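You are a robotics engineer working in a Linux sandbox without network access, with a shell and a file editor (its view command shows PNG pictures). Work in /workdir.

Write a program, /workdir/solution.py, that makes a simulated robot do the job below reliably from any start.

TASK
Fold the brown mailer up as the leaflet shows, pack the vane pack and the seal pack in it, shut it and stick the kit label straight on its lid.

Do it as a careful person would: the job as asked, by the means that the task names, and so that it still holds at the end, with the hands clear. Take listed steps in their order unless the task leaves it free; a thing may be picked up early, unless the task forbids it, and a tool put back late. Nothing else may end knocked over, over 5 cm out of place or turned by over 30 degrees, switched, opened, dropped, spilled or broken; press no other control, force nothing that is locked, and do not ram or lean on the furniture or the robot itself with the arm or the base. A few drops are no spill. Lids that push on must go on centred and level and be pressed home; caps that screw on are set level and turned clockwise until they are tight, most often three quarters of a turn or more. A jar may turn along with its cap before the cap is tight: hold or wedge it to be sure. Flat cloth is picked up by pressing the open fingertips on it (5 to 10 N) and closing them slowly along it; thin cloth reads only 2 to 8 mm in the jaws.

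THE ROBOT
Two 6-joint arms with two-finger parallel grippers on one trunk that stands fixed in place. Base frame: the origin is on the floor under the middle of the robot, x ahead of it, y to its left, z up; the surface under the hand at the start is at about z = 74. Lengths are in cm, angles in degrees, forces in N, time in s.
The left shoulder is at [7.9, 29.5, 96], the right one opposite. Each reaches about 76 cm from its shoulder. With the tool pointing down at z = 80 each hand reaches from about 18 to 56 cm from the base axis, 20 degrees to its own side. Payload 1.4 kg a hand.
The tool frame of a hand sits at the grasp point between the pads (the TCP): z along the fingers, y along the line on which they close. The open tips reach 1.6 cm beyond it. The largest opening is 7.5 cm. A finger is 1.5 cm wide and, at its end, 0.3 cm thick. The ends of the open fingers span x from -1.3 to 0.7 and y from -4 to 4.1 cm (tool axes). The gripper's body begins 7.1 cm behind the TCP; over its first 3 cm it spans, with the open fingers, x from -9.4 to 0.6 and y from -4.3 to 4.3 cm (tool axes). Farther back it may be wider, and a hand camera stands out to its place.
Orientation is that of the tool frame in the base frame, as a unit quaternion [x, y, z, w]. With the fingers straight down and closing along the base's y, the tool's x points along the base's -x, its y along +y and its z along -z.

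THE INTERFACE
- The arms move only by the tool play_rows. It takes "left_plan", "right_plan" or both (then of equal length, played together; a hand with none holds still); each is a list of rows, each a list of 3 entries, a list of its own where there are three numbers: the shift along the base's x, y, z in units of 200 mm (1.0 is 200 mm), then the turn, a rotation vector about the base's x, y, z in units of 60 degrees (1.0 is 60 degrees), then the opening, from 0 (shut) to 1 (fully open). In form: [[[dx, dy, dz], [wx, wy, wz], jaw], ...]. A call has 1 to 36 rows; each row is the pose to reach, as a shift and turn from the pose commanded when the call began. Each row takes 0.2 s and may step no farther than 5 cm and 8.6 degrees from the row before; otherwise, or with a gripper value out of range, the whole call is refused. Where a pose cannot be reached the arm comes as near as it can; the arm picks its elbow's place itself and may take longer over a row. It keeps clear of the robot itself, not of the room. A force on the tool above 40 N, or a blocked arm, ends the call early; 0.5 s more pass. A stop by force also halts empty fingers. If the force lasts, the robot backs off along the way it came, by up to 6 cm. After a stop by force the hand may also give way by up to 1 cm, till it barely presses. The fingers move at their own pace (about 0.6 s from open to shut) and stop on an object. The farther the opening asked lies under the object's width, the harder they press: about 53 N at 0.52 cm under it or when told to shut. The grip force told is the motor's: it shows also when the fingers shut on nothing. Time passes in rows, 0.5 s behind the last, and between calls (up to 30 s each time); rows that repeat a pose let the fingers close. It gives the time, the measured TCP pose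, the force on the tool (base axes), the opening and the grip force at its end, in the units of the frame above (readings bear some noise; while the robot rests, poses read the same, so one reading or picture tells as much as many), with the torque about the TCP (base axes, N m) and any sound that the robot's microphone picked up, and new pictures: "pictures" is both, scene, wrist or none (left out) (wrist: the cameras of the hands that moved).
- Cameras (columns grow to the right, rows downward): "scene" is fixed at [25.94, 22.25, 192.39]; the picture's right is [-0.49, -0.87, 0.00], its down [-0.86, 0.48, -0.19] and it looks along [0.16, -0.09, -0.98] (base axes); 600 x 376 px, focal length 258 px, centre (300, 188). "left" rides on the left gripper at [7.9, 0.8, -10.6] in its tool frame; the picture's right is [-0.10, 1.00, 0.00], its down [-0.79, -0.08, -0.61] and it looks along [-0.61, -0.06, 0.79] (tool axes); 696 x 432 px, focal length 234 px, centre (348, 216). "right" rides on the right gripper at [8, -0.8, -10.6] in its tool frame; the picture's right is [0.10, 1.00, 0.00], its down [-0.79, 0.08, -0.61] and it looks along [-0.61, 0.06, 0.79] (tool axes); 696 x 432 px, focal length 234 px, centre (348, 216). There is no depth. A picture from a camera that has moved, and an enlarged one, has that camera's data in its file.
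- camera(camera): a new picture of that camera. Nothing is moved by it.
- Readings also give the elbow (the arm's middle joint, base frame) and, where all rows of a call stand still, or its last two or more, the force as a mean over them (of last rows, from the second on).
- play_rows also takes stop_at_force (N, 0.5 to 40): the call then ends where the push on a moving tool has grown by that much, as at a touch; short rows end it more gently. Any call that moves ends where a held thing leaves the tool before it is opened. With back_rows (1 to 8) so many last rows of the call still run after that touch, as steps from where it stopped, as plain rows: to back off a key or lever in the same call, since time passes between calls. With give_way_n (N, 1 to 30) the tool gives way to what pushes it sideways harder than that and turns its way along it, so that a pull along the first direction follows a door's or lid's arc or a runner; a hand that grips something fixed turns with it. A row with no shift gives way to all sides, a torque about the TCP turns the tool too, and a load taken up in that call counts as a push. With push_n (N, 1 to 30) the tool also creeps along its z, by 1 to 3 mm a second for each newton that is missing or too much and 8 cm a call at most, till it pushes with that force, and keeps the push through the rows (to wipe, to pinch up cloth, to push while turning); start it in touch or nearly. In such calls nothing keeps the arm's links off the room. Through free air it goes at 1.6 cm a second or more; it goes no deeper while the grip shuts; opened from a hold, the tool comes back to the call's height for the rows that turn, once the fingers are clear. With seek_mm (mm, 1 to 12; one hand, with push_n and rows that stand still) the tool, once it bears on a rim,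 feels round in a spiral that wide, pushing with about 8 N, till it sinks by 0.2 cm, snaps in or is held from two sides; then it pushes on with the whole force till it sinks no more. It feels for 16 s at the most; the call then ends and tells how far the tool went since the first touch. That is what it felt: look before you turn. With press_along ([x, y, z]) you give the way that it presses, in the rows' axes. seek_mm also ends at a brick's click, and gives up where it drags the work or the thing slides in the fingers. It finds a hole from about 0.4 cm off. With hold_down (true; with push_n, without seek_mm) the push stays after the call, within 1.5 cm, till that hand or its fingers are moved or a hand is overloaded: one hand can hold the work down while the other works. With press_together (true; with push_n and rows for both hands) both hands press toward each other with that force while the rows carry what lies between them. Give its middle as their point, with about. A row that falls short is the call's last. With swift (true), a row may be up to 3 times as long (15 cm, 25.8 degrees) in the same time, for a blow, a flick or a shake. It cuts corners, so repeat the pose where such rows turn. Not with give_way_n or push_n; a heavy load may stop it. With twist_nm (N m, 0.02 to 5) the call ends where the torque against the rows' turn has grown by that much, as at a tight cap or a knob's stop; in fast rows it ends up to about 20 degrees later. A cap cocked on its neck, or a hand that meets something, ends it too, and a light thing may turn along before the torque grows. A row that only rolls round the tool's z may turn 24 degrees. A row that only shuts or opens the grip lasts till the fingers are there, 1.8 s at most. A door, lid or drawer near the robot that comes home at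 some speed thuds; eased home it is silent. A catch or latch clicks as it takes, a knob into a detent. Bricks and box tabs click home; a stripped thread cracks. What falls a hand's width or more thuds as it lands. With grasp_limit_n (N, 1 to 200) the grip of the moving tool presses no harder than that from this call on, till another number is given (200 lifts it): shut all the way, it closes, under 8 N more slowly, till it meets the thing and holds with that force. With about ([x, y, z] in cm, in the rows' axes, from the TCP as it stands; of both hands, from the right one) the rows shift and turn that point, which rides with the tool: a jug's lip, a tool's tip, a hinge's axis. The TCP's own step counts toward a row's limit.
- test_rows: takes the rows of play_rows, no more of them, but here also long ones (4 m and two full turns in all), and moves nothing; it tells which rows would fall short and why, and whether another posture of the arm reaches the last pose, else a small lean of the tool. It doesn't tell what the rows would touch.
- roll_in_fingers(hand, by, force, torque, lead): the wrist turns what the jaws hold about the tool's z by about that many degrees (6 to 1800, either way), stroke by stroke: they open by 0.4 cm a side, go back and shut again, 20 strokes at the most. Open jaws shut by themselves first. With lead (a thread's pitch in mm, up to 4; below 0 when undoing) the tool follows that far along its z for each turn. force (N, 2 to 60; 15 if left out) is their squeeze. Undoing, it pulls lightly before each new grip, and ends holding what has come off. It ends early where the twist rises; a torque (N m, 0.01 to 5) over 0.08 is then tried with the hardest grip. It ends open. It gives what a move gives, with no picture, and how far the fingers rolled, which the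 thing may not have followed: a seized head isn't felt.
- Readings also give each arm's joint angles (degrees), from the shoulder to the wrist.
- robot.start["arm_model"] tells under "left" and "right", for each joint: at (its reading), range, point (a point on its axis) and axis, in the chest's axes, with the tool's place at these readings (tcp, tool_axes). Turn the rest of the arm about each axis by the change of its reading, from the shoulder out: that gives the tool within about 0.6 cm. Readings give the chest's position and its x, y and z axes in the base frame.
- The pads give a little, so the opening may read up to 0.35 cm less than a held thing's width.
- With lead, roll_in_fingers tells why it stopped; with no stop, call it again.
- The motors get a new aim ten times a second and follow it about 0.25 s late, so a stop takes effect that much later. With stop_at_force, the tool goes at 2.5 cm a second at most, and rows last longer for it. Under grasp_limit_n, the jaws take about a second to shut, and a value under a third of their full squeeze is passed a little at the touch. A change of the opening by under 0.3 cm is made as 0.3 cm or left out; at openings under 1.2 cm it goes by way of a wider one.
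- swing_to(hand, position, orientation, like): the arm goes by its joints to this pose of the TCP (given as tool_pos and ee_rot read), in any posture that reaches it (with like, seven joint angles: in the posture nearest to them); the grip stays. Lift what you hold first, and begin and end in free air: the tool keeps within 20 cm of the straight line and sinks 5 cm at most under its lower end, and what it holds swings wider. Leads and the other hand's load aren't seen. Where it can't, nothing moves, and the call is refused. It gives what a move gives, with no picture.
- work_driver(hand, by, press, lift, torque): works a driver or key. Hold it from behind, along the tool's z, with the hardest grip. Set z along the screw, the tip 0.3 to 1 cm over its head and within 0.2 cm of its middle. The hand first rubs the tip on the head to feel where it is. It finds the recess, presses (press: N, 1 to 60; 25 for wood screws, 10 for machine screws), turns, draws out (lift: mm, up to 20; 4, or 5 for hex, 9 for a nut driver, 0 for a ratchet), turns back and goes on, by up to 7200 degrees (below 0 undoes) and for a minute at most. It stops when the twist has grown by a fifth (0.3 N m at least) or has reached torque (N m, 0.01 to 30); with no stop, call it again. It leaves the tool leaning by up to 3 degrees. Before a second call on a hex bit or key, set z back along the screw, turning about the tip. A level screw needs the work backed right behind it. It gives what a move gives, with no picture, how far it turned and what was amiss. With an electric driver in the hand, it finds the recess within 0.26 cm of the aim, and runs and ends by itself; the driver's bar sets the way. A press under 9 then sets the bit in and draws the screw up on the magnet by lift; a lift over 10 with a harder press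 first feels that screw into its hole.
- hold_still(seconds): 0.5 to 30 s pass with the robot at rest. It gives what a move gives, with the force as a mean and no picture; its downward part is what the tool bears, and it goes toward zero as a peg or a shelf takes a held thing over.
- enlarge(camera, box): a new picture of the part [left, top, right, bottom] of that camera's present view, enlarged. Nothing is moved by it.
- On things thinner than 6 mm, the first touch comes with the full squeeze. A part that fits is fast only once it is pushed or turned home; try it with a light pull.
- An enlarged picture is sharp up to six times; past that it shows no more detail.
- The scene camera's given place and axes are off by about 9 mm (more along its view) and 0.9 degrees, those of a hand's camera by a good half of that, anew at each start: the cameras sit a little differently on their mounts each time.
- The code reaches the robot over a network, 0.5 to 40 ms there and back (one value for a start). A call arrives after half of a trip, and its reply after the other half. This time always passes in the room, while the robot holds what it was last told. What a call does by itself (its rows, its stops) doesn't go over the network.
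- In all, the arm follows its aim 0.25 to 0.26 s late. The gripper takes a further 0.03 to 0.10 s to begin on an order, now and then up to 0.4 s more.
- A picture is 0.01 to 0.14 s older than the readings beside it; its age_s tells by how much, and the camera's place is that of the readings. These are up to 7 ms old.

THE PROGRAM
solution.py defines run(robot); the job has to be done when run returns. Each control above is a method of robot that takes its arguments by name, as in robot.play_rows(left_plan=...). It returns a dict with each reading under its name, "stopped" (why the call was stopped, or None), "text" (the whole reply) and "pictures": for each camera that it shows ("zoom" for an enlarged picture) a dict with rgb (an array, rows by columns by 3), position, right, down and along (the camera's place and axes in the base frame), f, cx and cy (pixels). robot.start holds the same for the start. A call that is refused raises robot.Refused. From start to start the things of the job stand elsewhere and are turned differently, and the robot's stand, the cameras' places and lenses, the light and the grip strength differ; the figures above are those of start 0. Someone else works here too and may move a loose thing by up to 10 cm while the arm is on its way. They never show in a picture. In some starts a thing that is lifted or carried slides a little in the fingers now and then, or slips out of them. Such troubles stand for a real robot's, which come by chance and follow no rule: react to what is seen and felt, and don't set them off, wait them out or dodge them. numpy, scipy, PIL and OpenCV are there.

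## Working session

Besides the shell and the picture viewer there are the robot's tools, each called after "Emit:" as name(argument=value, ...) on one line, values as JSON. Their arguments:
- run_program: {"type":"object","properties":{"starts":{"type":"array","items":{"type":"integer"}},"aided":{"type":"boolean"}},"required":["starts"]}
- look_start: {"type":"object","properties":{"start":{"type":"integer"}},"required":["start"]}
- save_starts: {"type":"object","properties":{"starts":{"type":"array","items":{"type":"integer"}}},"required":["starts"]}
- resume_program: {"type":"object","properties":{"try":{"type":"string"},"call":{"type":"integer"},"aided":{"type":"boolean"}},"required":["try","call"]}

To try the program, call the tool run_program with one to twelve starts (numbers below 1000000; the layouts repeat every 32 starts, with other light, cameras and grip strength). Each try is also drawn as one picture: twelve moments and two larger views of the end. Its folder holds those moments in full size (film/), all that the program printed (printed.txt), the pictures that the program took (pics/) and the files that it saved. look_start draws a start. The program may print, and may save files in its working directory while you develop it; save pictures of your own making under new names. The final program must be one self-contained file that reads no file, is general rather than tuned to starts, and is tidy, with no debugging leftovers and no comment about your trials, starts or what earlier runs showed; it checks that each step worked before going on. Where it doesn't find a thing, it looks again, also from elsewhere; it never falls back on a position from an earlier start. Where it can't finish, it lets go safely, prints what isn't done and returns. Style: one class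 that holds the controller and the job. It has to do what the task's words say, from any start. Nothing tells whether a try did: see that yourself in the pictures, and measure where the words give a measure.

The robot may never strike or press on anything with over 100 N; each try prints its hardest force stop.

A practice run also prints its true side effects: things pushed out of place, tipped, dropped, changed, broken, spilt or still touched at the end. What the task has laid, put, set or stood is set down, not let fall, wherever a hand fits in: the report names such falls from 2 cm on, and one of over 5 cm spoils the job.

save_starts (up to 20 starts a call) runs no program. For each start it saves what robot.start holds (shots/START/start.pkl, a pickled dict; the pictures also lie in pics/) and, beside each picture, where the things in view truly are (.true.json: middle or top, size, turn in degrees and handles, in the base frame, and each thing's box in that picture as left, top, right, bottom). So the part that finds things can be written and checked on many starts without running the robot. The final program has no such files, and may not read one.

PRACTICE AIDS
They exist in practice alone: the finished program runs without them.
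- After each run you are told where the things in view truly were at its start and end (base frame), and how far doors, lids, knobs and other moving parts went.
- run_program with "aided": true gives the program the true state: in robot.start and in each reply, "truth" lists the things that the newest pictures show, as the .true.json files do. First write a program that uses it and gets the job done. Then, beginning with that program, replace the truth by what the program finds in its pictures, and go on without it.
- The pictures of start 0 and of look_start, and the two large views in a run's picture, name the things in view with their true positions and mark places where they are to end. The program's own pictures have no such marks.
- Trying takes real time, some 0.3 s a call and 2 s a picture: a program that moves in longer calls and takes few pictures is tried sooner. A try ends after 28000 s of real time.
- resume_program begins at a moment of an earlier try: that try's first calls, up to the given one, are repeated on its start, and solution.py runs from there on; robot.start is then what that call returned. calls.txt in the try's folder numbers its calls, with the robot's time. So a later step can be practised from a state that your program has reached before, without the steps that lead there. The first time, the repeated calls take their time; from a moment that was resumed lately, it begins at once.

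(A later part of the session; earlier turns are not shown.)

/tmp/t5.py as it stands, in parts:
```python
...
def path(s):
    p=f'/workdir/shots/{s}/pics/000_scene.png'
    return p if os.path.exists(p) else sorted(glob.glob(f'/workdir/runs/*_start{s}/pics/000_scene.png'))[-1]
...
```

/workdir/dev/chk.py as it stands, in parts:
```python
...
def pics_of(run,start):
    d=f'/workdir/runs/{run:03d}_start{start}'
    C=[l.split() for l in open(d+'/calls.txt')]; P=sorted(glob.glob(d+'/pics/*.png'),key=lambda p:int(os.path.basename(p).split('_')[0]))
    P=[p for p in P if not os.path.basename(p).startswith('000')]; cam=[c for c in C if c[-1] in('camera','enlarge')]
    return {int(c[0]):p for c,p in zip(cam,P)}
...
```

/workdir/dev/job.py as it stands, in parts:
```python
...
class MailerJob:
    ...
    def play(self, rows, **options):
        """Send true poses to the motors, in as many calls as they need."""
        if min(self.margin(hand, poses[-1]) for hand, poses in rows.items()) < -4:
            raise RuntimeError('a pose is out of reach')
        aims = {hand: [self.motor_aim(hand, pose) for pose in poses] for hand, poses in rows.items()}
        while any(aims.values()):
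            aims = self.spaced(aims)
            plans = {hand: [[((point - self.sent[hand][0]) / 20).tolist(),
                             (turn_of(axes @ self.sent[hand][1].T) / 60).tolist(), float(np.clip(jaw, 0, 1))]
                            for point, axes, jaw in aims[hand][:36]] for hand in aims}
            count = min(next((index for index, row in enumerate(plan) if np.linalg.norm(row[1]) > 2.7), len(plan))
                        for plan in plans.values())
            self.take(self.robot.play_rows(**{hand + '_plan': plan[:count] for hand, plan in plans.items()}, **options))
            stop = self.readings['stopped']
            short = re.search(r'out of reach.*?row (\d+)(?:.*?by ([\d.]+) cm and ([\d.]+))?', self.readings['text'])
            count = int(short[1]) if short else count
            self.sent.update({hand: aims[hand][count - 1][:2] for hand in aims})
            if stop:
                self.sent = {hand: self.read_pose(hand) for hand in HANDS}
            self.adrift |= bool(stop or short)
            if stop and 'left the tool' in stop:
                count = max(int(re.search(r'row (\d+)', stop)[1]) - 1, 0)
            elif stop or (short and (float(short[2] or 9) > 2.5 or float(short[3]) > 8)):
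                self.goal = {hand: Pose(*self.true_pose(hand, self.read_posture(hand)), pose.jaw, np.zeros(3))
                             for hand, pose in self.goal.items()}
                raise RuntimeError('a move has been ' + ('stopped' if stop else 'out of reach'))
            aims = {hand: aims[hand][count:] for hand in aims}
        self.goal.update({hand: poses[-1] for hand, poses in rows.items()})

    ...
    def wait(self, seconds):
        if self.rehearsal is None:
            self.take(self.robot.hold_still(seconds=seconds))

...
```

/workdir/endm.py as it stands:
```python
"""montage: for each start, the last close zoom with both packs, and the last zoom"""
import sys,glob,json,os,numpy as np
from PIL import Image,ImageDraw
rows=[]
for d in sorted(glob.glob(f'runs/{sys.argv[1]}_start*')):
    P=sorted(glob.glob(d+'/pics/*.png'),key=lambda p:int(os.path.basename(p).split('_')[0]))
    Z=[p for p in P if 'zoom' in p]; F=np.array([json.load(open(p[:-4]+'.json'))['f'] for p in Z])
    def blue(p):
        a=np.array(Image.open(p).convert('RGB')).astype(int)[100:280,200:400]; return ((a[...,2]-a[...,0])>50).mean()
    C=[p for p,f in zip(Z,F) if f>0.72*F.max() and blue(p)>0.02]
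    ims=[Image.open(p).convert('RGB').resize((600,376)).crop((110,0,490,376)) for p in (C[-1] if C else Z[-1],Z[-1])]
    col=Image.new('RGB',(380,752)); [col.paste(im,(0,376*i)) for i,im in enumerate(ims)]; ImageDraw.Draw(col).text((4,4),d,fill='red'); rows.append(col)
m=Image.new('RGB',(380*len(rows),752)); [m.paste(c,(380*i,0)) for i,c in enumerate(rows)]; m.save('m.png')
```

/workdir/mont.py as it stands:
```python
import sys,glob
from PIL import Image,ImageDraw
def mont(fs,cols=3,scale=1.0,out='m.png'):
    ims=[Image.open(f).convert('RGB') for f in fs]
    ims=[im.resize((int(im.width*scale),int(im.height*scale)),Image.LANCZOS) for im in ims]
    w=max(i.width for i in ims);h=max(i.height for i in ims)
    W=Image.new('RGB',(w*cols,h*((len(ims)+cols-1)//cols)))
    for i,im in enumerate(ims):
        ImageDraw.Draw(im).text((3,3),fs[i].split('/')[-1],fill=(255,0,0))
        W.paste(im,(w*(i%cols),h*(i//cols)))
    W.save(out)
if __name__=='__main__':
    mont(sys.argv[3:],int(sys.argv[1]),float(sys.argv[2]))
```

View /workdir/m2.png

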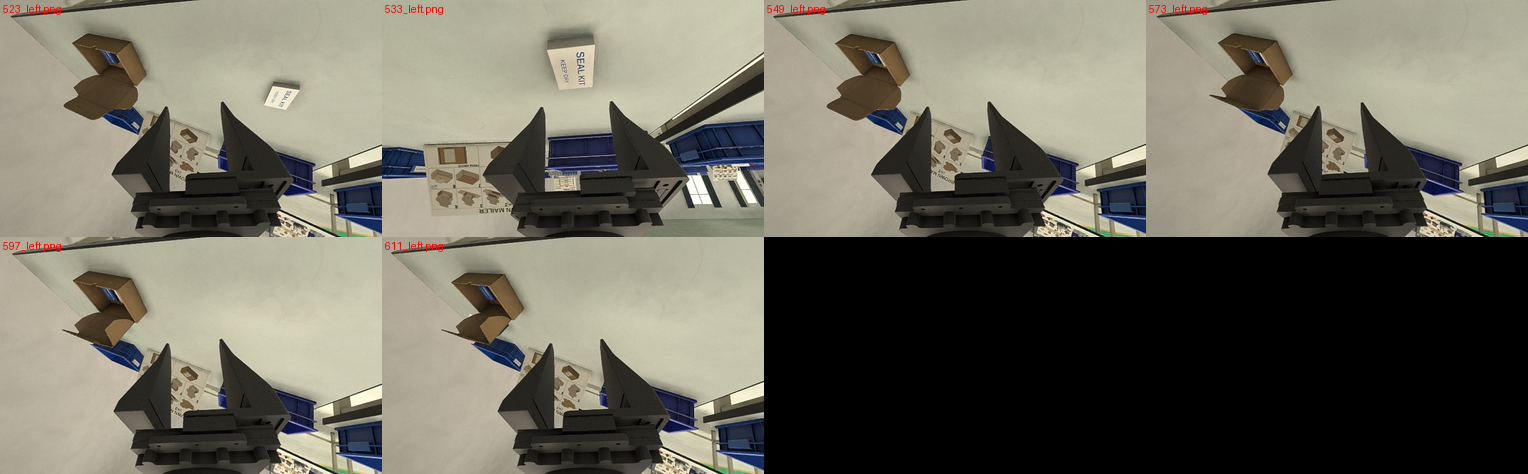

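View /workdir/m.png

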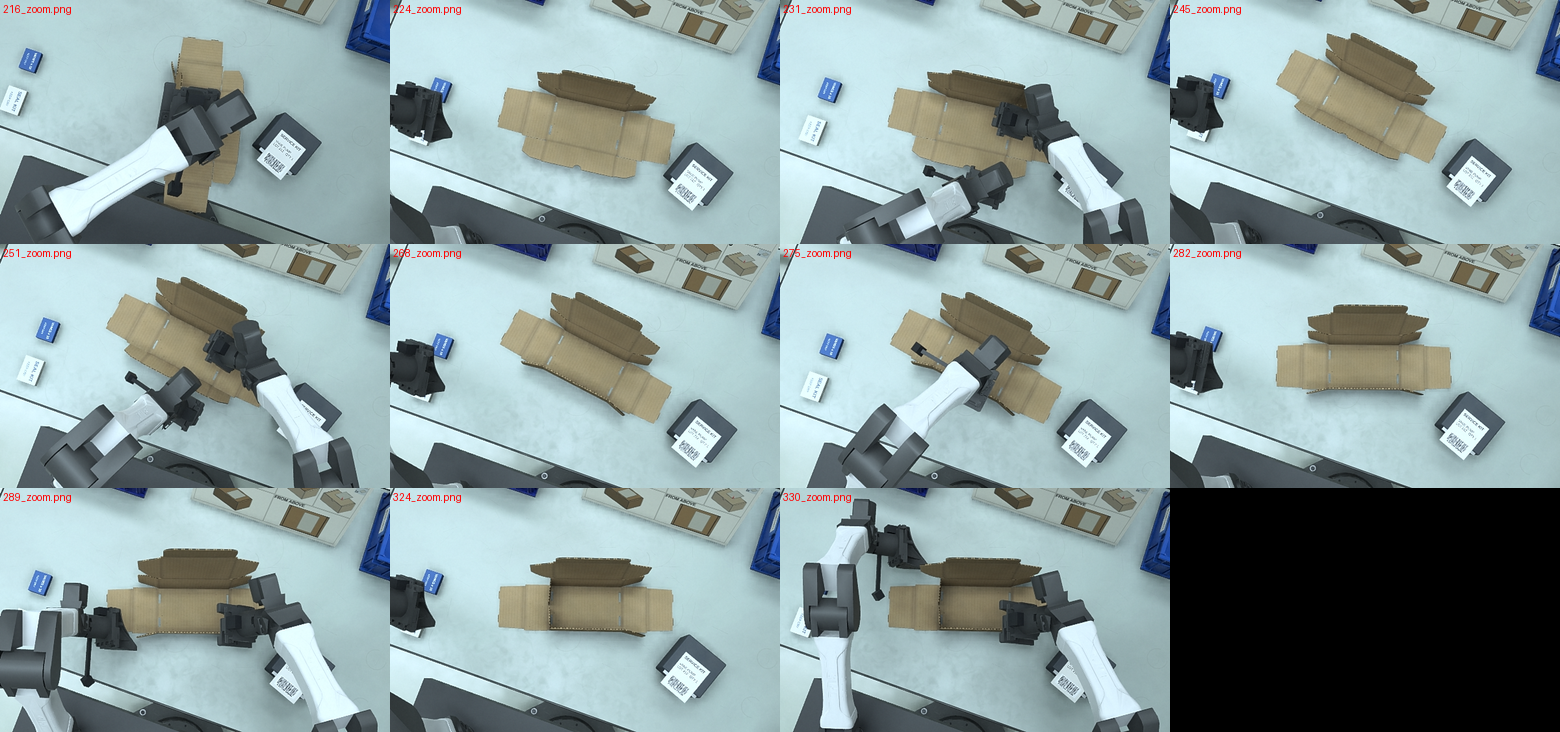

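Emit:
run_program(starts=[225,228,235,241])

```text
start 225: the program ran to its end; ended at 1183 s after 611 calls; force stops 5, the hardest at 43 N; side effects: none; picture: runs/139_start225/film.png
truly, at the start (base frame, cm): brown mailer middle [45.1, 13.5, 74.1], turned -56.0 degrees; vane pack middle [35.9, 47.1, 74.9], turned 18.0 degrees; brown mailer inside top [45.4, 13.7, 74.3], turned -56.0 degrees; seal pack middle [46.4, 50.1, 74.8], turned -76.0 degrees; kit label middle [37.8, -20.1, 81.5], turned -71.0 degrees; brown mailer front wall middle [37.4, 8.2, 74.1], turned to 0.0 degrees (shut 90.0, open 0.0); brown mailer left front ear middle [30.6, 18.3, 74.1], turned to -0.0 degrees (shut 90.0, open 0.0); brown mailer right front ear middle [44.4, -1.9, 74.1], turned to -0.0 degrees (shut 90.0, open 0.0); brown mailer left inner wall middle [33.7, 30.1, 74.1], turned to 0.0 degrees (shut 90.0, open 0.0); brown mailer left wall top middle [35.7, 27.2, 74.1], turned to 0.0 degrees (shut 90.0, open 0.0); brown mailer left outer wall middle [37.7, 24.3, 74.1], turned to 0.0 degrees (shut 90.0, open 0.0); label feeder middle [40.9, -19.0, 77.7], turned -71.0 degrees; brown mailer right outer wall middle [52.5, 2.6, 74.1], turned to 0.0 degrees (shut 90.0, open 0.0); brown mailer left back ear middle [45.9, 28.8, 74.1], turned to 0.0 degrees (shut 90.0, open 0.0); brown mailer right wall top middle [54.5, -0.3, 74.1], turned to 0.0 degrees (shut 90.0, open 0.0); brown mailer right inner wall middle [56.5, -3.2, 74.1], turned to 0.0 degrees (shut 90.0, open 0.0)
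truly, at the end (base frame, cm): brown mailer middle [36.3, 14.3, 74.1], turned -99.0 degrees; vane pack middle [28.8, 54.3, 74.9], turned 0.0 degrees; brown mailer inside top [36.7, 14.3, 74.3], turned -99.0 degrees; seal pack middle [44.5, 53.9, 74.8], turned -177.0 degrees; kit label middle [37.9, -19.0, 81.5], turned -77.0 degrees; brown mailer left lid wing middle [44.2, 24.3, 86.7], turned to 0.6 degrees (shut 90.0, open 0.0); brown mailer left wall top middle [37.9, 23.7, 80.6], turned to 93.8 degrees (shut 90.0, open 0.0); brown mailer left outer wall middle [37.9, 24.1, 77.4], turned to 89.6 degrees (shut 90.0, open 0.0); brown mailer left inner wall middle [37.8, 23.4, 77.4], turned to 85.5 degrees (shut 90.0, open 0.0); brown mailer tuck flap middle [41.8, 13.5, 95.4], turned to 13.0 degrees (shut 90.0, open 0.0); label feeder middle [41.1, -18.3, 77.7], turned -77.0 degrees; brown mailer front wall middle [30.3, 15.3, 77.4], turned to 90.1 degrees (shut 90.0, open 0.0); brown mailer lid middle [42.4, 13.4, 86.6], turned to -0.2 degrees (shut 90.0, open 0.0); brown mailer back wall middle [42.4, 13.4, 77.4], turned to 90.0 degrees (shut 90.0, open 0.0); brown mailer right front ear middle [31.4, 5.4, 77.3], turned to 87.4 degrees (shut 90.0, open 0.0); brown mailer right lid wing middle [40.7, 2.4, 86.7], turned to -1.2 degrees (shut 90.0, open 0.0)
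truly, parts that move: brown mailer front wall turns from 90 (shut) to 0 (open) degrees: 0 at the start, -0.1 to 146.6 on the way, 90.1 at the end; brown mailer left front ear turns from 90 (shut) to 0 (open) degrees: -0 at the start, -27.9 to 172 on the way, 89.6 at the end; brown mailer right front ear turns from 90 (shut) to 0 (open) degrees: -0 at the start, -27.9 to 172 on the way, 87.4 at the end; brown mailer left inner wall turns from 90 (shut) to 0 (open) degrees: 0 at the start, -0.9 to 109.1 on the way, 85.5 at the end; brown mailer left wall top turns from 90 (shut) to 0 (open) degrees: 0 at the start, -0.5 to 120.6 on the way, 93.8 at the end; brown mailer left outer wall turns from 90 (shut) to 0 (open) degrees: 0 at the start, 0 to 90.4 on the way, 89.6 at the end; brown mailer right outer wall turns from 90 (shut) to 0 (open) degrees: 0 at the start, -0.1 to 55.3 on the way, 25.6 at the end; brown mailer left back ear turns from 90 (shut) to 0 (open) degrees: 0 at the start, -36.7 to 156.4 on the way, 89.5 at the end
Trouble with putting the vane pack aside: the vane pack has slipped out of the jaws.
Trouble with locking the right side: the jaws have missed the right flap.
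Trouble with locking the right side: the right flap does not rise.
Trouble with locking the right side: a move has been stopped.
Trouble with locking the right side: a move has been stopped.
Trouble with locking the right side: a move has been stopped.
Trouble with locking the right side: a move has been stopped.
Not done: locking the right side, and all after it (it has not worked in several tries).

start 228: the program ran to its end; ended at 1540 s after 779 calls; force stops 1, the hardest at 40 N; side effects: none; picture: runs/139_start228/film.png
truly, at the start (base frame, cm): brown mailer middle [45.4, -2.4, 74.1], turned -125.0 degrees; vane pack middle [37.0, 27.0, 74.9], turned -117.0 degrees; brown mailer inside top [45.8, -2.6, 74.3], turned -125.0 degrees; seal pack middle [53.0, 33.7, 74.8], turned 84.0 degrees; kit label middle [58.9, -37.8, 81.5], turned -95.0 degrees; brown mailer right front ear middle [30.8, -7.2, 74.1], turned to -0.0 degrees (shut 90.0, open 0.0); brown mailer right outer wall middle [38.0, -13.2, 74.1], turned to 0.0 degrees (shut 90.0, open 0.0); brown mailer right wall top middle [36.0, -16.1, 74.1], turned to 0.0 degrees (shut 90.0, open 0.0); brown mailer right inner wall middle [33.9, -19.0, 74.1], turned to 0.0 degrees (shut 90.0, open 0.0); brown mailer front wall middle [37.7, 2.9, 74.1], turned to 0.0 degrees (shut 90.0, open 0.0); brown mailer right back ear middle [46.1, -17.7, 74.1], turned to 0.0 degrees (shut 90.0, open 0.0); brown mailer back wall middle [53.2, -7.7, 74.1], turned to -0.0 degrees (shut 90.0, open 0.0); brown mailer right lid wing middle [54.5, -22.2, 74.1], turned to 0.0 degrees (shut 90.0, open 0.0); brown mailer left front ear middle [44.8, 13.0, 74.1], turned to -0.0 degrees (shut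 90.0, open 0.0); brown mailer left outer wall middle [52.9, 8.4, 74.1], turned to 0.0 degrees (shut 90.0, open 0.0); brown mailer lid middle [60.8, -13.0, 74.1], turned to -0.0 degrees (shut 90.0, open 0.0)
truly, at the end (base frame, cm): brown mailer middle [42.8, 9.2, 74.1], turned -30.0 degrees; kit label middle [44.3, 8.3, 80.6], turned -31.0 degrees; brown mailer left wall top middle [34.6, 14.0, 80.6], turned to 92.6 degrees (shut 90.0, open 0.0); brown mailer left outer wall middle [34.3, 14.2, 77.4], turned to 89.6 degrees (shut 90.0, open 0.0); brown mailer left inner wall middle [34.9, 13.8, 77.4], turned to 86.7 degrees (shut 90.0, open 0.0); brown mailer left lid wing middle [35.6, 13.4, 78.0], turned to 99.1 degrees (shut 90.0, open 0.0); brown mailer back wall middle [45.9, 14.5, 77.4], turned to 91.2 degrees (shut 90.0, open 0.0); label feeder middle [62.2, -38.1, 77.7], turned -95.0 degrees; brown mailer lid middle [42.8, 9.2, 80.4], turned to 91.0 degrees (shut 90.0, open 0.0)
truly, parts that move: brown mailer right front ear turns from 90 (shut) to 0 (open) degrees: -0 at the start, -61.1 to 172 on the way, 89.5 at the end; brown mailer right outer wall turns from 90 (shut) to 0 (open) degrees: 0 at the start, 0 to 90.4 on the way, 89.6 at the end; brown mailer right wall top turns from 90 (shut) to 0 (open) degrees: 0 at the start, -0.1 to 121.5 on the way, 93.7 at the end; brown mailer right inner wall turns from 90 (shut) to 0 (open) degrees: 0 at the start, -1.1 to 109.6 on the way, 85.6 at the end; brown mailer front wall turns from 90 (shut) to 0 (open) degrees: 0 at the start, 0 to 155.7 on the way, 89.2 at the end; brown mailer right back ear turns from 90 (shut) to 0 (open) degrees: 0 at the start, -43 to 158.1 on the way, 89.6 at the end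; brown mailer back wall turns from 90 (shut) to 0 (open) degrees: -0 at the start, -0 to 150.6 on the way, 91.2 at the end; brown mailer right lid wing turns from 90 (shut) to 0 (open) degrees: 0 at the start, -1.3 to 172 on the way, 98.8 at the end
Trouble with raising the front wall: a move has been stopped.
Trouble with raising the front wall: a move has been stopped.

start 235: the program ran to its end; ended at 1622 s after 810 calls; force stops 0; side effects: none; picture: runs/139_start235/film.png
truly, at the start (base frame, cm): brown mailer middle [36.5, 9.1, 74.1], turned -98.0 degrees; vane pack middle [37.4, 39.6, 74.9], turned -164.0 degrees; brown mailer inside top [36.9, 9.1, 74.3], turned -98.0 degrees; seal pack middle [52.8, 51.4, 74.8], turned -48.0 degrees; kit label middle [53.8, -24.7, 81.5], turned -62.0 degrees; brown mailer right front ear middle [25.6, -1.7, 74.1], turned to -0.0 degrees (shut 90.0, open 0.0); brown mailer right outer wall middle [34.6, -3.9, 74.1], turned to 0.0 degrees (shut 90.0, open 0.0); brown mailer right wall top middle [34.1, -7.4, 74.1], turned to 0.0 degrees (shut 90.0, open 0.0); brown mailer right inner wall middle [33.6, -10.9, 74.1], turned to 0.0 degrees (shut 90.0, open 0.0); brown mailer front wall middle [27.2, 10.4, 74.1], turned to 0.0 degrees (shut 90.0, open 0.0); brown mailer left inner wall middle [39.4, 29.1, 74.1], turned to 0.0 degrees (shut 90.0, open 0.0); brown mailer left wall top middle [38.9, 25.6, 74.1], turned to 0.0 degrees (shut 90.0, open 0.0); brown mailer left outer wall middle [38.4, 22.1, 74.1], turned to 0.0 degrees (shut 90.0, open 0.0); brown mailer left front ear middle [29.1, 22.6, 74.1], turned to -0.0 degrees (shut 90.0, open 0.0); brown mailer right back ear middle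 [43.9, -4.3, 74.1], turned to 0.0 degrees (shut 90.0, open 0.0); brown mailer left back ear middle [47.4, 19.9, 74.1], turned to 0.0 degrees (shut 90.0, open 0.0)
truly, at the end (base frame, cm): brown mailer middle [42.8, 8.9, 74.1], turned -33.0 degrees; kit label middle [44.3, 7.8, 80.6], turned -34.0 degrees; brown mailer left wall top middle [34.8, 14.1, 80.6], turned to 94.6 degrees (shut 90.0, open 0.0); brown mailer left outer wall middle [34.5, 14.2, 77.4], turned to 89.6 degrees (shut 90.0, open 0.0); brown mailer left inner wall middle [35.1, 13.9, 77.4], turned to 84.8 degrees (shut 90.0, open 0.0); brown mailer left lid wing middle [35.8, 13.5, 78.0], turned to 98.8 degrees (shut 90.0, open 0.0); brown mailer left front ear middle [32.9, 11.2, 77.3], turned to 89.6 degrees (shut 90.0, open 0.0); brown mailer back wall middle [46.1, 13.9, 77.4], turned to 91.1 degrees (shut 90.0, open 0.0); label feeder middle [56.7, -23.1, 77.7], turned -62.0 degrees; brown mailer lid middle [42.8, 8.9, 80.4], turned to 91.1 degrees (shut 90.0, open 0.0); brown mailer tuck flap middle [39.5, 3.9, 77.3], turned to 88.5 degrees (shut 90.0, open 0.0); brown mailer front wall middle [39.4, 3.7, 77.4], turned to 89.2 degrees (shut 90.0, open 0.0)
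truly, parts that move: brown mailer right front ear turns from 90 (shut) to 0 (open) degrees: -0 at the start, -27.9 to 172 on the way, 89.6 at the end; brown mailer right outer wall turns from 90 (shut) to 0 (open) degrees: 0 at the start, 0 to 90.4 on the way, 89.6 at the end; brown mailer right wall top turns from 90 (shut) to 0 (open) degrees: 0 at the start, -0.1 to 116.1 on the way, 94 at the end; brown mailer right inner wall turns from 90 (shut) to 0 (open) degrees: 0 at the start, -1.2 to 109.5 on the way, 85.4 at the end; brown mailer front wall turns from 90 (shut) to 0 (open) degrees: 0 at the start, 0 to 147 on the way, 89.2 at the end; brown mailer left inner wall turns from 90 (shut) to 0 (open) degrees: 0 at the start, -0.7 to 103.7 on the way, 84.8 at the end; brown mailer left wall top turns from 90 (shut) to 0 (open) degrees: 0 at the start, -0.5 to 118.4 on the way, 94.6 at the end; brown mailer left outer wall turns from 90 (shut) to 0 (open) degrees: 0 at the start, 0 to 90.4 on the way, 89.6 at the end

start 241: the program ran to its end; ended at 1519 s after 742 calls; force stops 0; side effects: none; picture: runs/139_start241/film.png
truly, at the start (base frame, cm): brown mailer middle [34.9, -3.1, 74.1], turned -86.0 degrees; vane pack middle [29.0, 38.5, 74.9], turned 160.0 degrees; brown mailer inside top [35.3, -3.1, 74.3], turned -86.0 degrees; seal pack middle [58.9, 26.2, 74.8], turned 39.0 degrees; kit label middle [45.2, -34.0, 81.5], turned -94.0 degrees; brown mailer left inner wall middle [33.6, 17.0, 74.1], turned to 0.0 degrees (shut 90.0, open 0.0); brown mailer left wall top middle [33.8, 13.5, 74.1], turned to 0.0 degrees (shut 90.0, open 0.0); brown mailer left outer wall middle [34.0, 9.9, 74.1], turned to 0.0 degrees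 (shut 90.0, open 0.0); brown mailer left back ear middle [43.3, 9.7, 74.1], turned to 0.0 degrees (shut 90.0, open 0.0); brown mailer right outer wall middle [35.7, -16.2, 74.1], turned to 0.0 degrees (shut 90.0, open 0.0); brown mailer right front ear middle [26.4, -15.9, 74.1], turned to -0.0 degrees (shut 90.0, open 0.0); brown mailer right wall top middle [35.9, -19.8, 74.1], turned to 0.0 degrees (shut 90.0, open 0.0); brown mailer left front ear middle [24.8, 8.5, 74.1], turned to -0.0 degrees (shut 90.0, open 0.0); brown mailer front wall middle [25.5, -3.7, 74.1], turned to 0.0 degrees (shut 90.0, open 0.0); brown mailer right inner wall middle [36.2, -23.3, 74.1], turned to 0.0 degrees (shut 90.0, open 0.0); brown mailer right back ear middle [44.9, -14.8, 74.1], turned to 0.0 degrees (shut 90.0, open 0.0)
truly, at the end (base frame, cm): brown mailer middle [45.4, 15.8, 74.1], turned 13.0 degrees; kit label middle [47.6, 15.9, 80.6], turned 13.0 degrees; label feeder middle [48.5, -34.2, 77.7], turned -94.0 degrees; brown mailer back wall middle [44.0, 21.7, 77.4], turned to 91.1 degrees (shut 90.0, open 0.0); brown mailer left wall top middle [36.1, 13.6, 80.6], turned to 94.2 degrees (shut 90.0, open 0.0); brown mailer left lid wing middle [37.3, 13.9, 78.0], turned to 98.8 degrees (shut 90.0, open 0.0); brown mailer left outer wall middle [35.8, 13.5, 77.4], turned to 89.6 degrees (shut 90.0, open 0.0); brown mailer lid middle [45.4, 15.8, 80.4], turned to 91.1 degrees (shut 90.0, open 0.0); brown mailer left inner wall middle [36.5, 13.7, 77.4], turned to 85.1 degrees (shut 90.0, open 0.0); brown mailer right wall top middle [54.7, 17.9, 80.6], turned to 94.3 degrees (shut 90.0, open 0.0); brown mailer right lid wing middle [53.5, 17.7, 78.0], turned to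 98.4 degrees (shut 90.0, open 0.0); brown mailer right inner wall middle [54.3, 17.8, 77.4], turned to 85.1 degrees (shut 90.0, open 0.0); brown mailer right outer wall middle [55.0, 18.0, 77.4], turned to 89.6 degrees (shut 90.0, open 0.0); brown mailer tuck flap middle [46.8, 10.0, 77.3], turned to 88.5 degrees (shut 90.0, open 0.0); brown mailer front wall middle [46.8, 9.7, 77.4], turned to 89.3 degrees (shut 90.0, open 0.0)
truly, parts that move: brown mailer left inner wall turns from 90 (shut) to 0 (open) degrees: 0 at the start, -1.2 to 109.2 on the way, 85.1 at the end; brown mailer left wall top turns from 90 (shut) to 0 (open) degrees: 0 at the start, -0.1 to 120.7 on the way, 94.2 at the end; brown mailer left outer wall turns from 90 (shut) to 0 (open) degrees: 0 at the start, 0 to 90.4 on the way, 89.6 at the end; brown mailer left back ear turns from 90 (shut) to 0 (open) degrees: 0 at the start, -45.1 to 153 on the way, 89.6 at the end; brown mailer right outer wall turns from 90 (shut) to 0 (open) degrees: 0 at the start, 0 to 90.4 on the way, 89.6 at the end; brown mailer right front ear turns from 90 (shut) to 0 (open) degrees: -0 at the start, -54.2 to 172 on the way, 89.6 at the end; brown mailer right wall top turns from 90 (shut) to 0 (open) degrees: 0 at the start, -0.1 to 121 on the way, 94.3 at the end; brown mailer left front ear turns from 90 (shut) to 0 (open) degrees: -0 at the start, -54.2 to 172 on the way, 89.7 at the end
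```

```bash
cd /workdir; R=$(ls runs | tail -1 | cut -c1-3); echo $R; for d in runs/${R}_*; do echo $d; cat $d/printed.txt; done; ls runs/138_start221/pics | grep png | awk -F_ '$1>=545 && $1<=560' | tr '\n' ' '; python mont.py 2 1 $(ls runs/138_start221/pics/*zoom.png | awk -F/ '{split($4,a,"_"); if (a[1]>=545 && a[1]<=556) print}'); cp m.png m2.png; python endm.py $R
```

```text
139
runs/139_start225
Trouble with putting the vane pack aside: the vane pack has slipped out of the jaws.
Trouble with locking the right side: the jaws have missed the right flap.
Trouble with locking the right side: the right flap does not rise.
Trouble with locking the right side: a move has been stopped.
Trouble with locking the right side: a move has been stopped.
Trouble with locking the right side: a move has been stopped.
Trouble with locking the right side: a move has been stopped.
Not done: locking the right side, and all after it (it has not worked in several tries).
runs/139_start228
Trouble with raising the front wall: a move has been stopped.
Trouble with raising the front wall: a move has been stopped.
runs/139_start235
runs/139_start241
547_zoom.png 549_left.png 551_right.png 552_zoom.png 554_zoom.png 
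```

View /workdir/m.png

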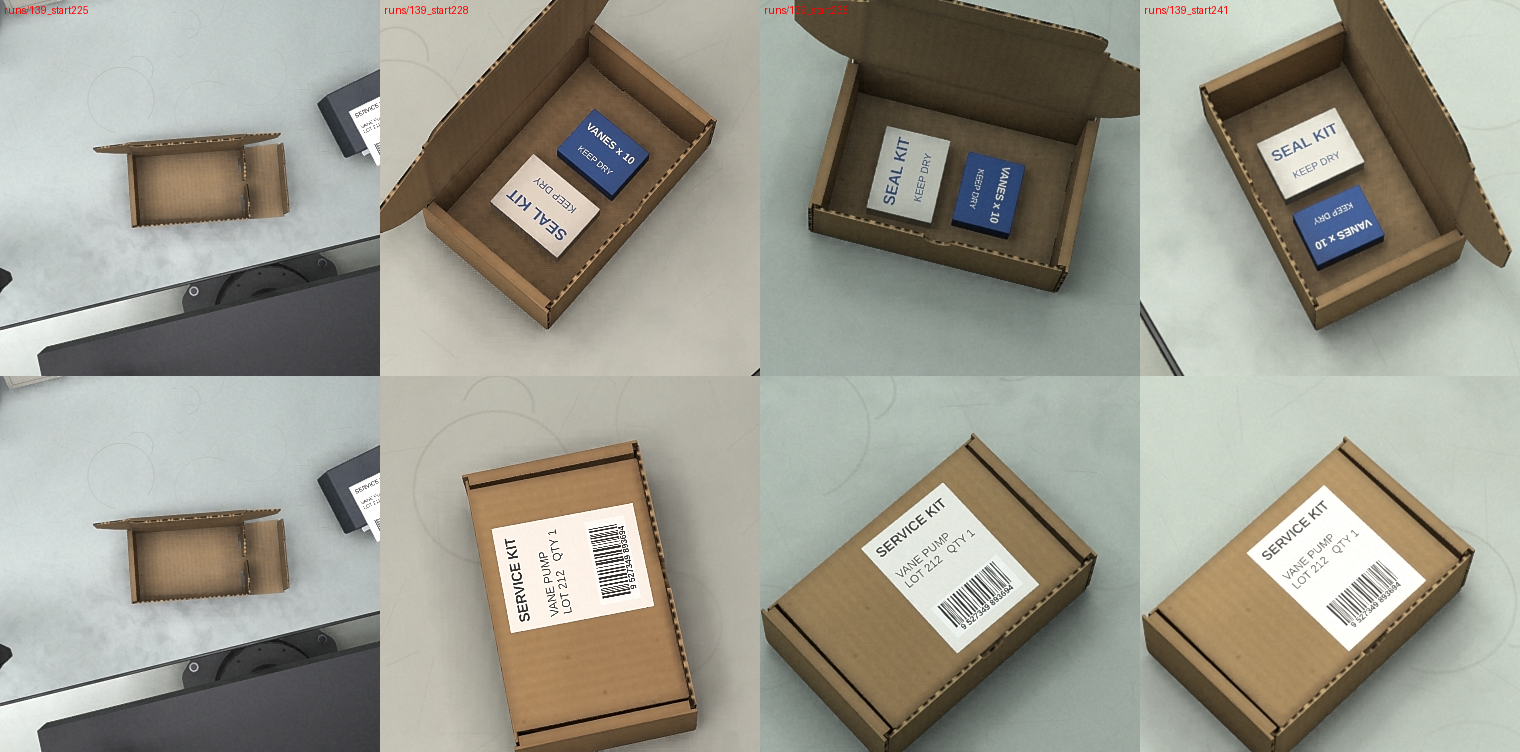

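View /workdir/m2.png

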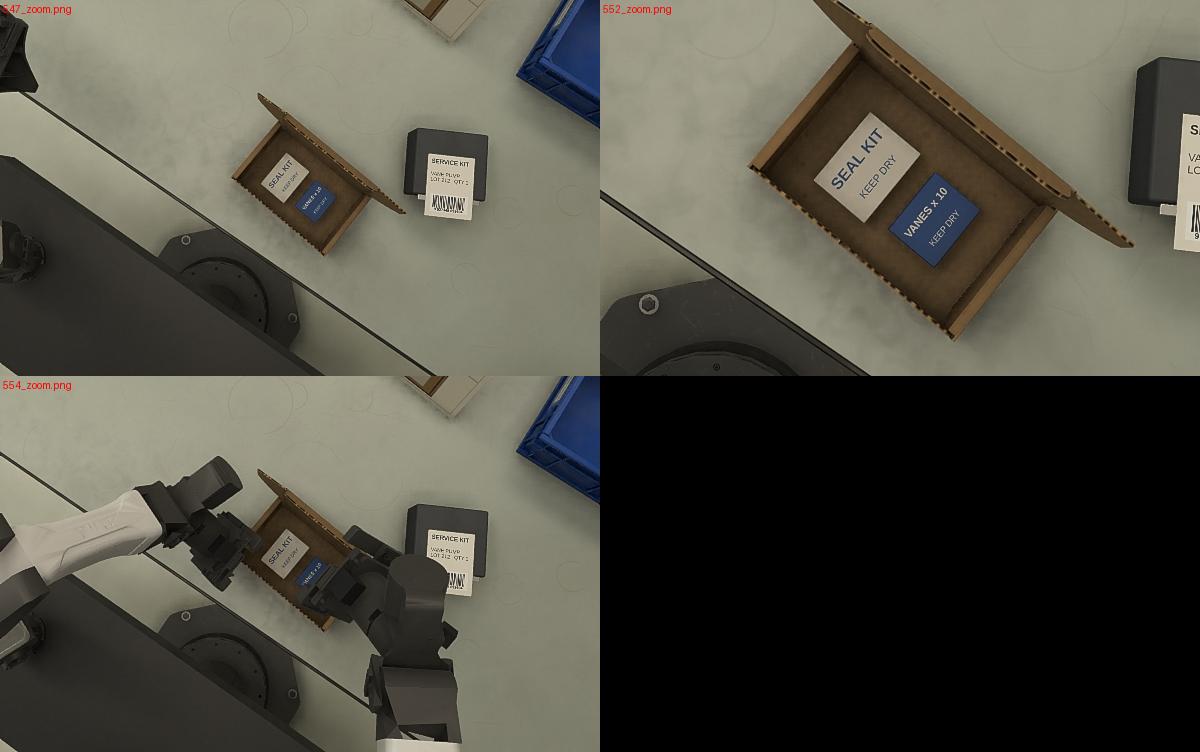

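```bash
cd /workdir; python - <<'E'
import sys; sys.path.insert(0,'dev'); sys.path.insert(0,'.')
from chk import *
from mont import mont
C=[l.split() for l in open('runs/139_start225/calls.txt')]
P=pics_of(139,225); L=[(k,p) for k,p in P.items() if 'zoom' in p and 790<float(C[k-1][1])]
print([(k,C[k-1][1],p[-12:]) for k,p in L])
mont([p for k,p in L][:20],4,0.7,'m.png')
E
sed -n 425,611p runs/139_start225/calls.txt | sed 's/play_rows/p/;s/hold_still/h/;s/ s / /' | tr '\n' ';'; sed -n 218,406p src/g_fold.py
```

```text
[(409, '808.8', '458_zoom.png'), (415, '826.3', '465_zoom.png'), (422, '842.5', '472_zoom.png'), (428, '852.0', '478_zoom.png'), (453, '901.6', '504_zoom.png'), (459, '916.7', '510_zoom.png'), (466, '930.1', '518_zoom.png'), (472, '940.8', '524_zoom.png'), (515, '1009.6', '568_zoom.png'), (521, '1023.9', '575_zoom.png'), (534, '1045.4', '588_zoom.png'), (540, '1058.3', '594_zoom.png'), (553, '1079.5', '608_zoom.png'), (559, '1093.2', '614_zoom.png'), (572, '1113.4', '627_zoom.png'), (578, '1126.8', '633_zoom.png'), (601, '1172.4', '657_zoom.png')]
425 844.6 h;426 844.6 camera;427 852.0 p;428 852.0 enlarge;429 853.1 h;430 854.0 p;431 855.1 p;432 857.0 p;433 858.4 p;434 859.3 p;435 860.3 h;436 861.2 p;437 865.1 p;438 868.5 p;439 871.2 p;440 873.2 h;441 876.0 p;442 880.4 p;443 884.9 h;444 887.0 p;445 888.9 p;446 890.6 p;447 892.0 p;448 893.3 p;449 894.4 p;450 895.7 p;451 896.4 p;452 901.6 p;453 901.6 enlarge;454 902.6 h;455 902.6 camera;456 903.7 h;457 903.7 camera;458 916.7 p;459 916.7 enlarge;460 917.7 p;461 919.6 p;462 922.1 p;463 923.6 p;464 925.0 p;465 930.1 p;466 930.1 enlarge;467 931.1 h;468 931.2 camera;469 932.2 h;470 932.2 camera;471 940.8 p;472 940.8 enlarge;473 941.9 h;474 942.8 p;475 943.9 p;476 945.8 p;477 947.0 p;478 947.9 p;479 948.9 h;480 949.8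 p;481 953.7 p;482 957.1 p;483 958.2 p;484 959.3 p;485 960.3 h;486 961.2 p;487 965.4 p;488 966.5 p;489 967.4 p;490 968.5 h;491 969.4 p;492 973.1 p;493 974.2 p;494 975.1 p;495 976.1 h;496 977.1 p;497 981.4 p;498 982.6 p;499 983.5 p;500 984.5 h;501 985.4 p;502 989.6 p;503 990.7 p;504 991.6 p;505 992.6 h;506 993.5 p;507 997.9 p;508 999.1 p;509 1000.2 p;510 1001.5 p;511 1002.6 p;512 1004.0 p;513 1004.7 p;514 1009.6 p;515 1009.6 enlarge;516 1010.6 h;517 1010.6 camera;518 1011.7 h;519 1011.7 camera;520 1023.9 p;521 1023.9 enlarge;522 1024.9 h;523 1025.8 p;524 1027.0 p;525 1028.7 p;526 1029.8 p;527 1031.2 p;528 1032.4 p;529 1033.7 p;530 1034.8 p;531 1036.1 p;532 1036.8 p;533 1045.4 p;534 1045.4 enlarge;535 1046.4 h;536 1046.4 camera;537 1047.4 h;538 1047.4 camera;539 1058.3 p;540 1058.3 enlarge;541 1059.3 h;542 1060.3 p;543 1061.4 p;544 1063.1 p;545 1064.2 p;546 1065.4 p;547 1066.5 p;548 1067.8 p;549 1068.9 p;550 1070.3 p;551 1071.0 p;552 1079.5 p;553 1079.5 enlarge;554 1080.5 h;555 1080.5 camera;556 1081.5 h;557 1081.6 camera;558 1093.2 p;559 1093.2 enlarge;560 1094.2 h;561 1095.2 p;562 1096.3 p;563 1098.0 p;564 1099.1 p;565 1100.8 p;566 1101.9 p;567 1103.2 p;568 1104.3 p;569 1105.7 p;570 1106.4 p;571 1113.4 p;572 1113.4 enlarge;573 1114.5 h;574 1114.5 camera;575 1115.5 h;576 1115.5 camera;577 1126.8 p;578 1126.8 enlarge;579 1127.9 h;580 1128.8 p;581 1129.9 p;582 1131.8 p;583 1133.0 p;584 1137.8 p;585 1142.3 h;586 1144.5 p;587 1146.4 p;588 1148.1 p;589 1150.6 p;590 1152.1 h;591 1155.1 p;592 1157.4 p;593 1158.7 p;594 1159.8 p;595 1161.1 p;596 1162.2 p;597 1163.4 p;598 1164.1 p;599 1164.8 p;600 1172.4 p;601 1172.4 enlarge;602 1173.4 h;603 1173.4 camera;604 1174.5 h;605 1174.5 camera;606 1176.8 p;607 1178.1 p;608 1179.2 p;609 1180.5 p;610 1181.2 p;611 1182.7 p;
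    def release_front(self, hand):
        self.move(step=0.5, **{hand: self.shifted(self.goal[hand], 0)})
        self.move(dwell=2, **{hand: self.goal[hand]._replace(jaw=0.6)})
        self.withdraw(hand, 5)

    def ear_pose(self, hand, end, angle, share=0.0, radius=4.3, height=1.4):
        """The fingertip low on the outer face of the front (-1) or back (1) ear on a hand's side."""
        side, (angles, rolls, outward, backward) = -SIDE[hand], EAR_POSES[end]
        along, normal = (np.r_[polar(way), 0] * (side, -end, 1) for way in (angle, angle - 90))
        tip = (9.5 * side, 6.15 * end, height) + radius * along + (0.5 + 0.3 * abs(normal[0])) * normal
        return self.box_pose(tip, 90 + side * np.interp(angle, angles, rolls),
                             (side * np.interp(angle, angles, outward), np.interp(angle, angles, backward)),
                             force=-normal * share * self.spring(angle + 15, 6) / radius)

    def behind(self, hand, x, y, force=0.0):
        """The fingertip low behind the back wall, `x` toward the hand's own end, and pushing forward."""
        side = -SIDE[hand]
        return self.box_pose((side * x, y, 3.5), 90, (side * 61, -1), force=(0, -force, 0))

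    def square_back_wall(self, hand):
        """Nudge the back wall upright from behind: short of its set, a creased panel stays wherever it is put."""
        way = [(12.5, 9.8), (7.5, 9.8), (7.5, 8)] + [(7.5, 6.7, 1.5)] * 4 + [(7.5, 9), (12.5, 9.5)]
        self.push(hand, [self.behind(hand, *place) for place in way], 1.3)
        self.note('squared', hand)
        self.creased('back', 88, 3)

    def curl_side(self, hand):
        """Raise the free edge of a side flap by friction and curl it up, so that it stays off the table."""
        at = self.plane(90 + 90 * SIDE[hand], 0, SIDE[hand], 12)

        def curled(angle, press=8):
            outer, press = 0.3 * angle, np.interp(angle, (10, 40, 90), (press, 6.5, 1.5))
            end = self.chain_end(9.8, (6.86, 6.64), (outer, angle - outer))
            return at(end + (0, 0.2), np.interp(angle, (35, 100), (-5, 20)),
                      polar(angle + 90, 0.015 * angle) - polar(angle, press), np.interp(angle, (45, 90), (0, 1.5)))

        self.creased(hand + ' top', 0)
        for press in (9, 10, 8, 11, 10, 11):
            self.push(hand, [at((24.5, 4), -5), at((24.3, 1.5), -5)], 3)
            if self.catch_edge(hand, at, 23.3, press):
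                self.push(hand, [curled(angle, press) for angle in range(5, 50, 7)], 0.7)
                self.note('47', hand, cam=hand)
                if self.overrun(hand) < 1:
                    break
            self.push(hand, [self.shifted(self.goal[hand], 2 * UP)])
        else:
            raise RuntimeError(f'the {hand} flap does not rise')
        self.push(hand, [curled(angle) for angle in range(55, 106, 10)], 1)
        self.wait(1.5)
        self.push(hand, [at((20, 9), 30), at((25, 6), 45), at((23, 2.3), 55)], 2)
        self.note('curled', hand, cam=hand)
        self.creased(hand + ' top', 42)

    def stand_side(self, hand):
        """Over-fold a curled side flap at its upper crease, then pinch it and draw its outer wall off the table.

        So the top strip will spring back less than the inner wall, which drives the tabs down into their slots.
        """
        at = self.plane(90 + 90 * SIDE[hand], 0, SIDE[hand], 25)

        def bent(angle, share=1.0):
            outer = np.interp(angle, (42, 80, 135), (2, 10, 4)) * share
            return at(self.chain_end(9.8, (6.67, 4.2), (outer, angle - outer)) + polar(angle - 90, 0.15),
                      np.interp(angle, (80, 135), (55, 35)),
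                      polar(angle + 90, share * np.interp(angle, (42, 80), (0, 0.8)) * self.spring(angle, 11.7) / 4.2))

        def drawn(outer, force=0.0, jaw=0.0, radius=3.2):
            top = 70 - 0.18 * outer
            return at(self.chain_end(9.8, (6.67, radius), (outer, top)), 90 - outer - top, polar(outer + 90, force),
                      jaw=jaw, face=0)

        self.push(hand, [bent(angle) for angle in range(40, 126, 12)])
        self.wait(4)
        self.note('over', hand, cam=hand)
        self.push(hand, [bent(angle, (angle - 60) / 90) for angle in range(110, 59, -25)] + [at((22, 5), 45)], 1.5)
        self.creased(hand + ' top', 65)
        self.push(hand, [drawn(2, 0, 0.5, radius) for radius in (9, 3.2)], 2)
        self.note('astride', hand, cam=hand)
        self.pinch(hand, hand + ' flap')
        self.push(hand, [drawn(outer, 3.5) for outer in range(15, 56, 10)], 1)
        self.wait(1)
        self.note('drawn', hand, cam=hand)
        self.push(hand, [drawn(40, 1.5), drawn(28)] + [drawn(28, 0, 0.4)] * 3 + [drawn(28, 0, 0.4, 8.5)], 1.5)
        self.push(hand, [at((20, 10), 25), at((21, 4), 55)], 2.5)
        self.note('stood', hand, cam=hand)
        self.creased(hand + ' outer', 30)

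    def roll_side(self, hand):
        """Raise a side flap and roll it over the ears between the jaws, till its tabs drop in."""
        at = self.plane(90 + 90 * SIDE[hand], 0, SIDE[hand], 25)

        def raised(angle, share=1.0):
            return self.fold_pose(at, 9.8, 5, 12.5 * share, angle, 55)

        def astride(outer, inner, force=(0, 0)):
            return self.astride(at, outer, inner, force)

        def rolled(bend):
            inner = self.chain_end(9.8, (6.67, 0.68, 4.4), (90, bend / 2, bend / 2)) + polar(bend, 0.3)
            return astride((9.95, min(5.2, inner[1])), inner, (-4, -3 * np.sin(np.radians(bend))))

        def pinched(width, height=1.4, force=(-1, 0)):
            return astride((9.9, height), (9.9 - width, height), force)

        if self.angle(hand + ' outer') < 18:
            self.stand_side(hand)
        self.push(hand, [at((18, 1.8), 55), at((15.2, 1.7), 55)] + [raised(angle) for angle in range(32, 93, 10)], 1)
        self.note('raised', hand, cam=None)
        self.push(hand, [raised(70, 0.5), raised(50, 0), at((15, 4), 58)] + [astride((17.2, 4), (14.6, 9.4))] * 2, 1.5)
        self.note('open', hand, cam=hand)
        self.push(hand, [astride((12, 5), (9.4, 10.4), (-3, 0))] + [rolled(bend) for bend in range(50, 141, 10)]
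                  + [pinched(width, height, (-3, -4)) for width, height in ((4.2, 2), (3.2, 1.3), (2.6, 1.3))])
        self.note('rolled', hand, cam=hand)
        clicks, strokes = self.clicks, [([pinched(1.2)] * 4, 0.8)]
        for width in (0.95, 0.8, 1.05, 0.9, 0.65):
            strokes += [([pinched(1.6)] * 2 + [pinched(1.6, 2.7)] * 2 + [pinched(width, 2.7)] * 5, 0.8),
                        ([pinched(width, 1.2, (-1, -10))] * 3, 0.4)]
        with suppress(RuntimeError):
            while strokes and self.clicks < clicks + 2:
                self.push(hand, *strokes.pop(0))
                self.note(f'stroke {len(strokes)}', hand, cam=hand)
        self.push(hand, [pinched(1.5)] * 2 + [pinched(2.6, force=(0, 0)), at((9.3, 8.5), 0, jaw=0.35, face=0)], 1.5)
        self.push(hand, [at((9, 9), 50, up=1.5)], 2)
        self.push(hand, [at((8.7, 6.8), 50, (0, -force), up=1.5) for force in (0, 6, 12, 12, 12, 0)]
                  + [at((9, 9.5), 50, up=1.5)])
        self.note('pressed', hand, cam=hand)
        for part, sprung in (('outer', 51), ('top', 58), ('inner', 65)):
            self.creased(f'{hand} {part}', *((89.6, 2) if self.clicks > clicks else (sprung,)))

    def fold_side(self, hand):
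        """Curl the side flap on a hand's side up, unless it is, and roll it over the ears."""
        at = self.plane(90 + 90 * SIDE[hand], 0, SIDE[hand], 12)
        flat = self.angle(hand + ' top') + self.angle(hand + ' inner') + self.angle(hand + ' outer') < 30
        ready = at((24.5, 4), -5) if flat else at((25, 3), 55)
        if self.side_is_locked(OTHER[hand]):
            self.grip_front(OTHER[hand], ready)
        else:
            self.grip_front(OTHER[hand], self.behind(hand, 12.5, 9.8))
            self.square_back_wall(hand)
            self.travel(**{hand: ready})
        if flat:
            self.curl_side(hand)
        self.roll_side(hand)
        self.release_front(OTHER[hand])
        self.creased('front', 89, 3)

    def catch_edge(self, hand, at, edge, force):
        """Slide a fingertip over the table against an edge of the card; return whether the edge stops it.

        The push grows slowly, since a fingertip that jerks over the table hops on to the card.
        """
        self.trim(hand)
        self.push(hand, [at((edge + 0.8 * max(1 - press / 4, 0), 0.2), -5,
                            (-press, -np.interp(press, (4, 12), (2.5, 3.5))))
                         for press in (*np.arange(0, 6, 0.5), *range(6, force + 1))], 0.7)
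        self.note('caught', hand, cam=None)
        return self.overrun(hand) < force / 6

    def fold_back(self):
        """Pry the front wall off the table while the card is flat, then stand the back wall up, with the lid on it."""
        if self.angle('front') < 10:
            self.pry('right', 'front', -2.6, 13.5)
            self.look()
            self.check(self.angle('front') >= 10, 'the front wall has not stayed up')
        if self.angle('back') < 22:
            if self.angle('flap') < 12:
                self.pry('left', 'flap', 0, 15)
            self.raise_lid()
        self.raise_back_wall()

    def turn_in_ears(self, hand):
        """Turn in both ears on a hand's side."""
        self.grip_front(OTHER[hand], self.ear_pose(hand, -1, min(self.angle(hand + ' front ear'), -16) - 18, 0, 7, 3))
        self.fold_ear(hand, -1)
        self.push(hand, [self.box_pose((-17.5 * SIDE[hand], y, 3), 90, (-52 * SIDE[hand], -10)) for y in (0, 9)], 3)
        self.fold_ear(hand, 1)
        self.push(hand, [self.behind(hand, 12.5, 4)], 1.3)
        self.square_back_wall(hand)
        self.push(hand, [self.box_pose((-15 * SIDE[hand], 0, 2), 90, (-52 * SIDE[hand], -3))]
                  + [self.ear_pose(hand, -1, angle) for angle in (45, 70, 100, 100, 60)], 2)
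        self.withdraw(hand, 5)
        self.release_front(OTHER[hand])

    def ears_are_in(self, hand):
        return all(72 < self.angle(f'{hand} {end} ear') < 125 for end in ('front', 'back'))

    def side_is_locked(self, hand):
        return self.angle(hand + ' outer') > 78
```

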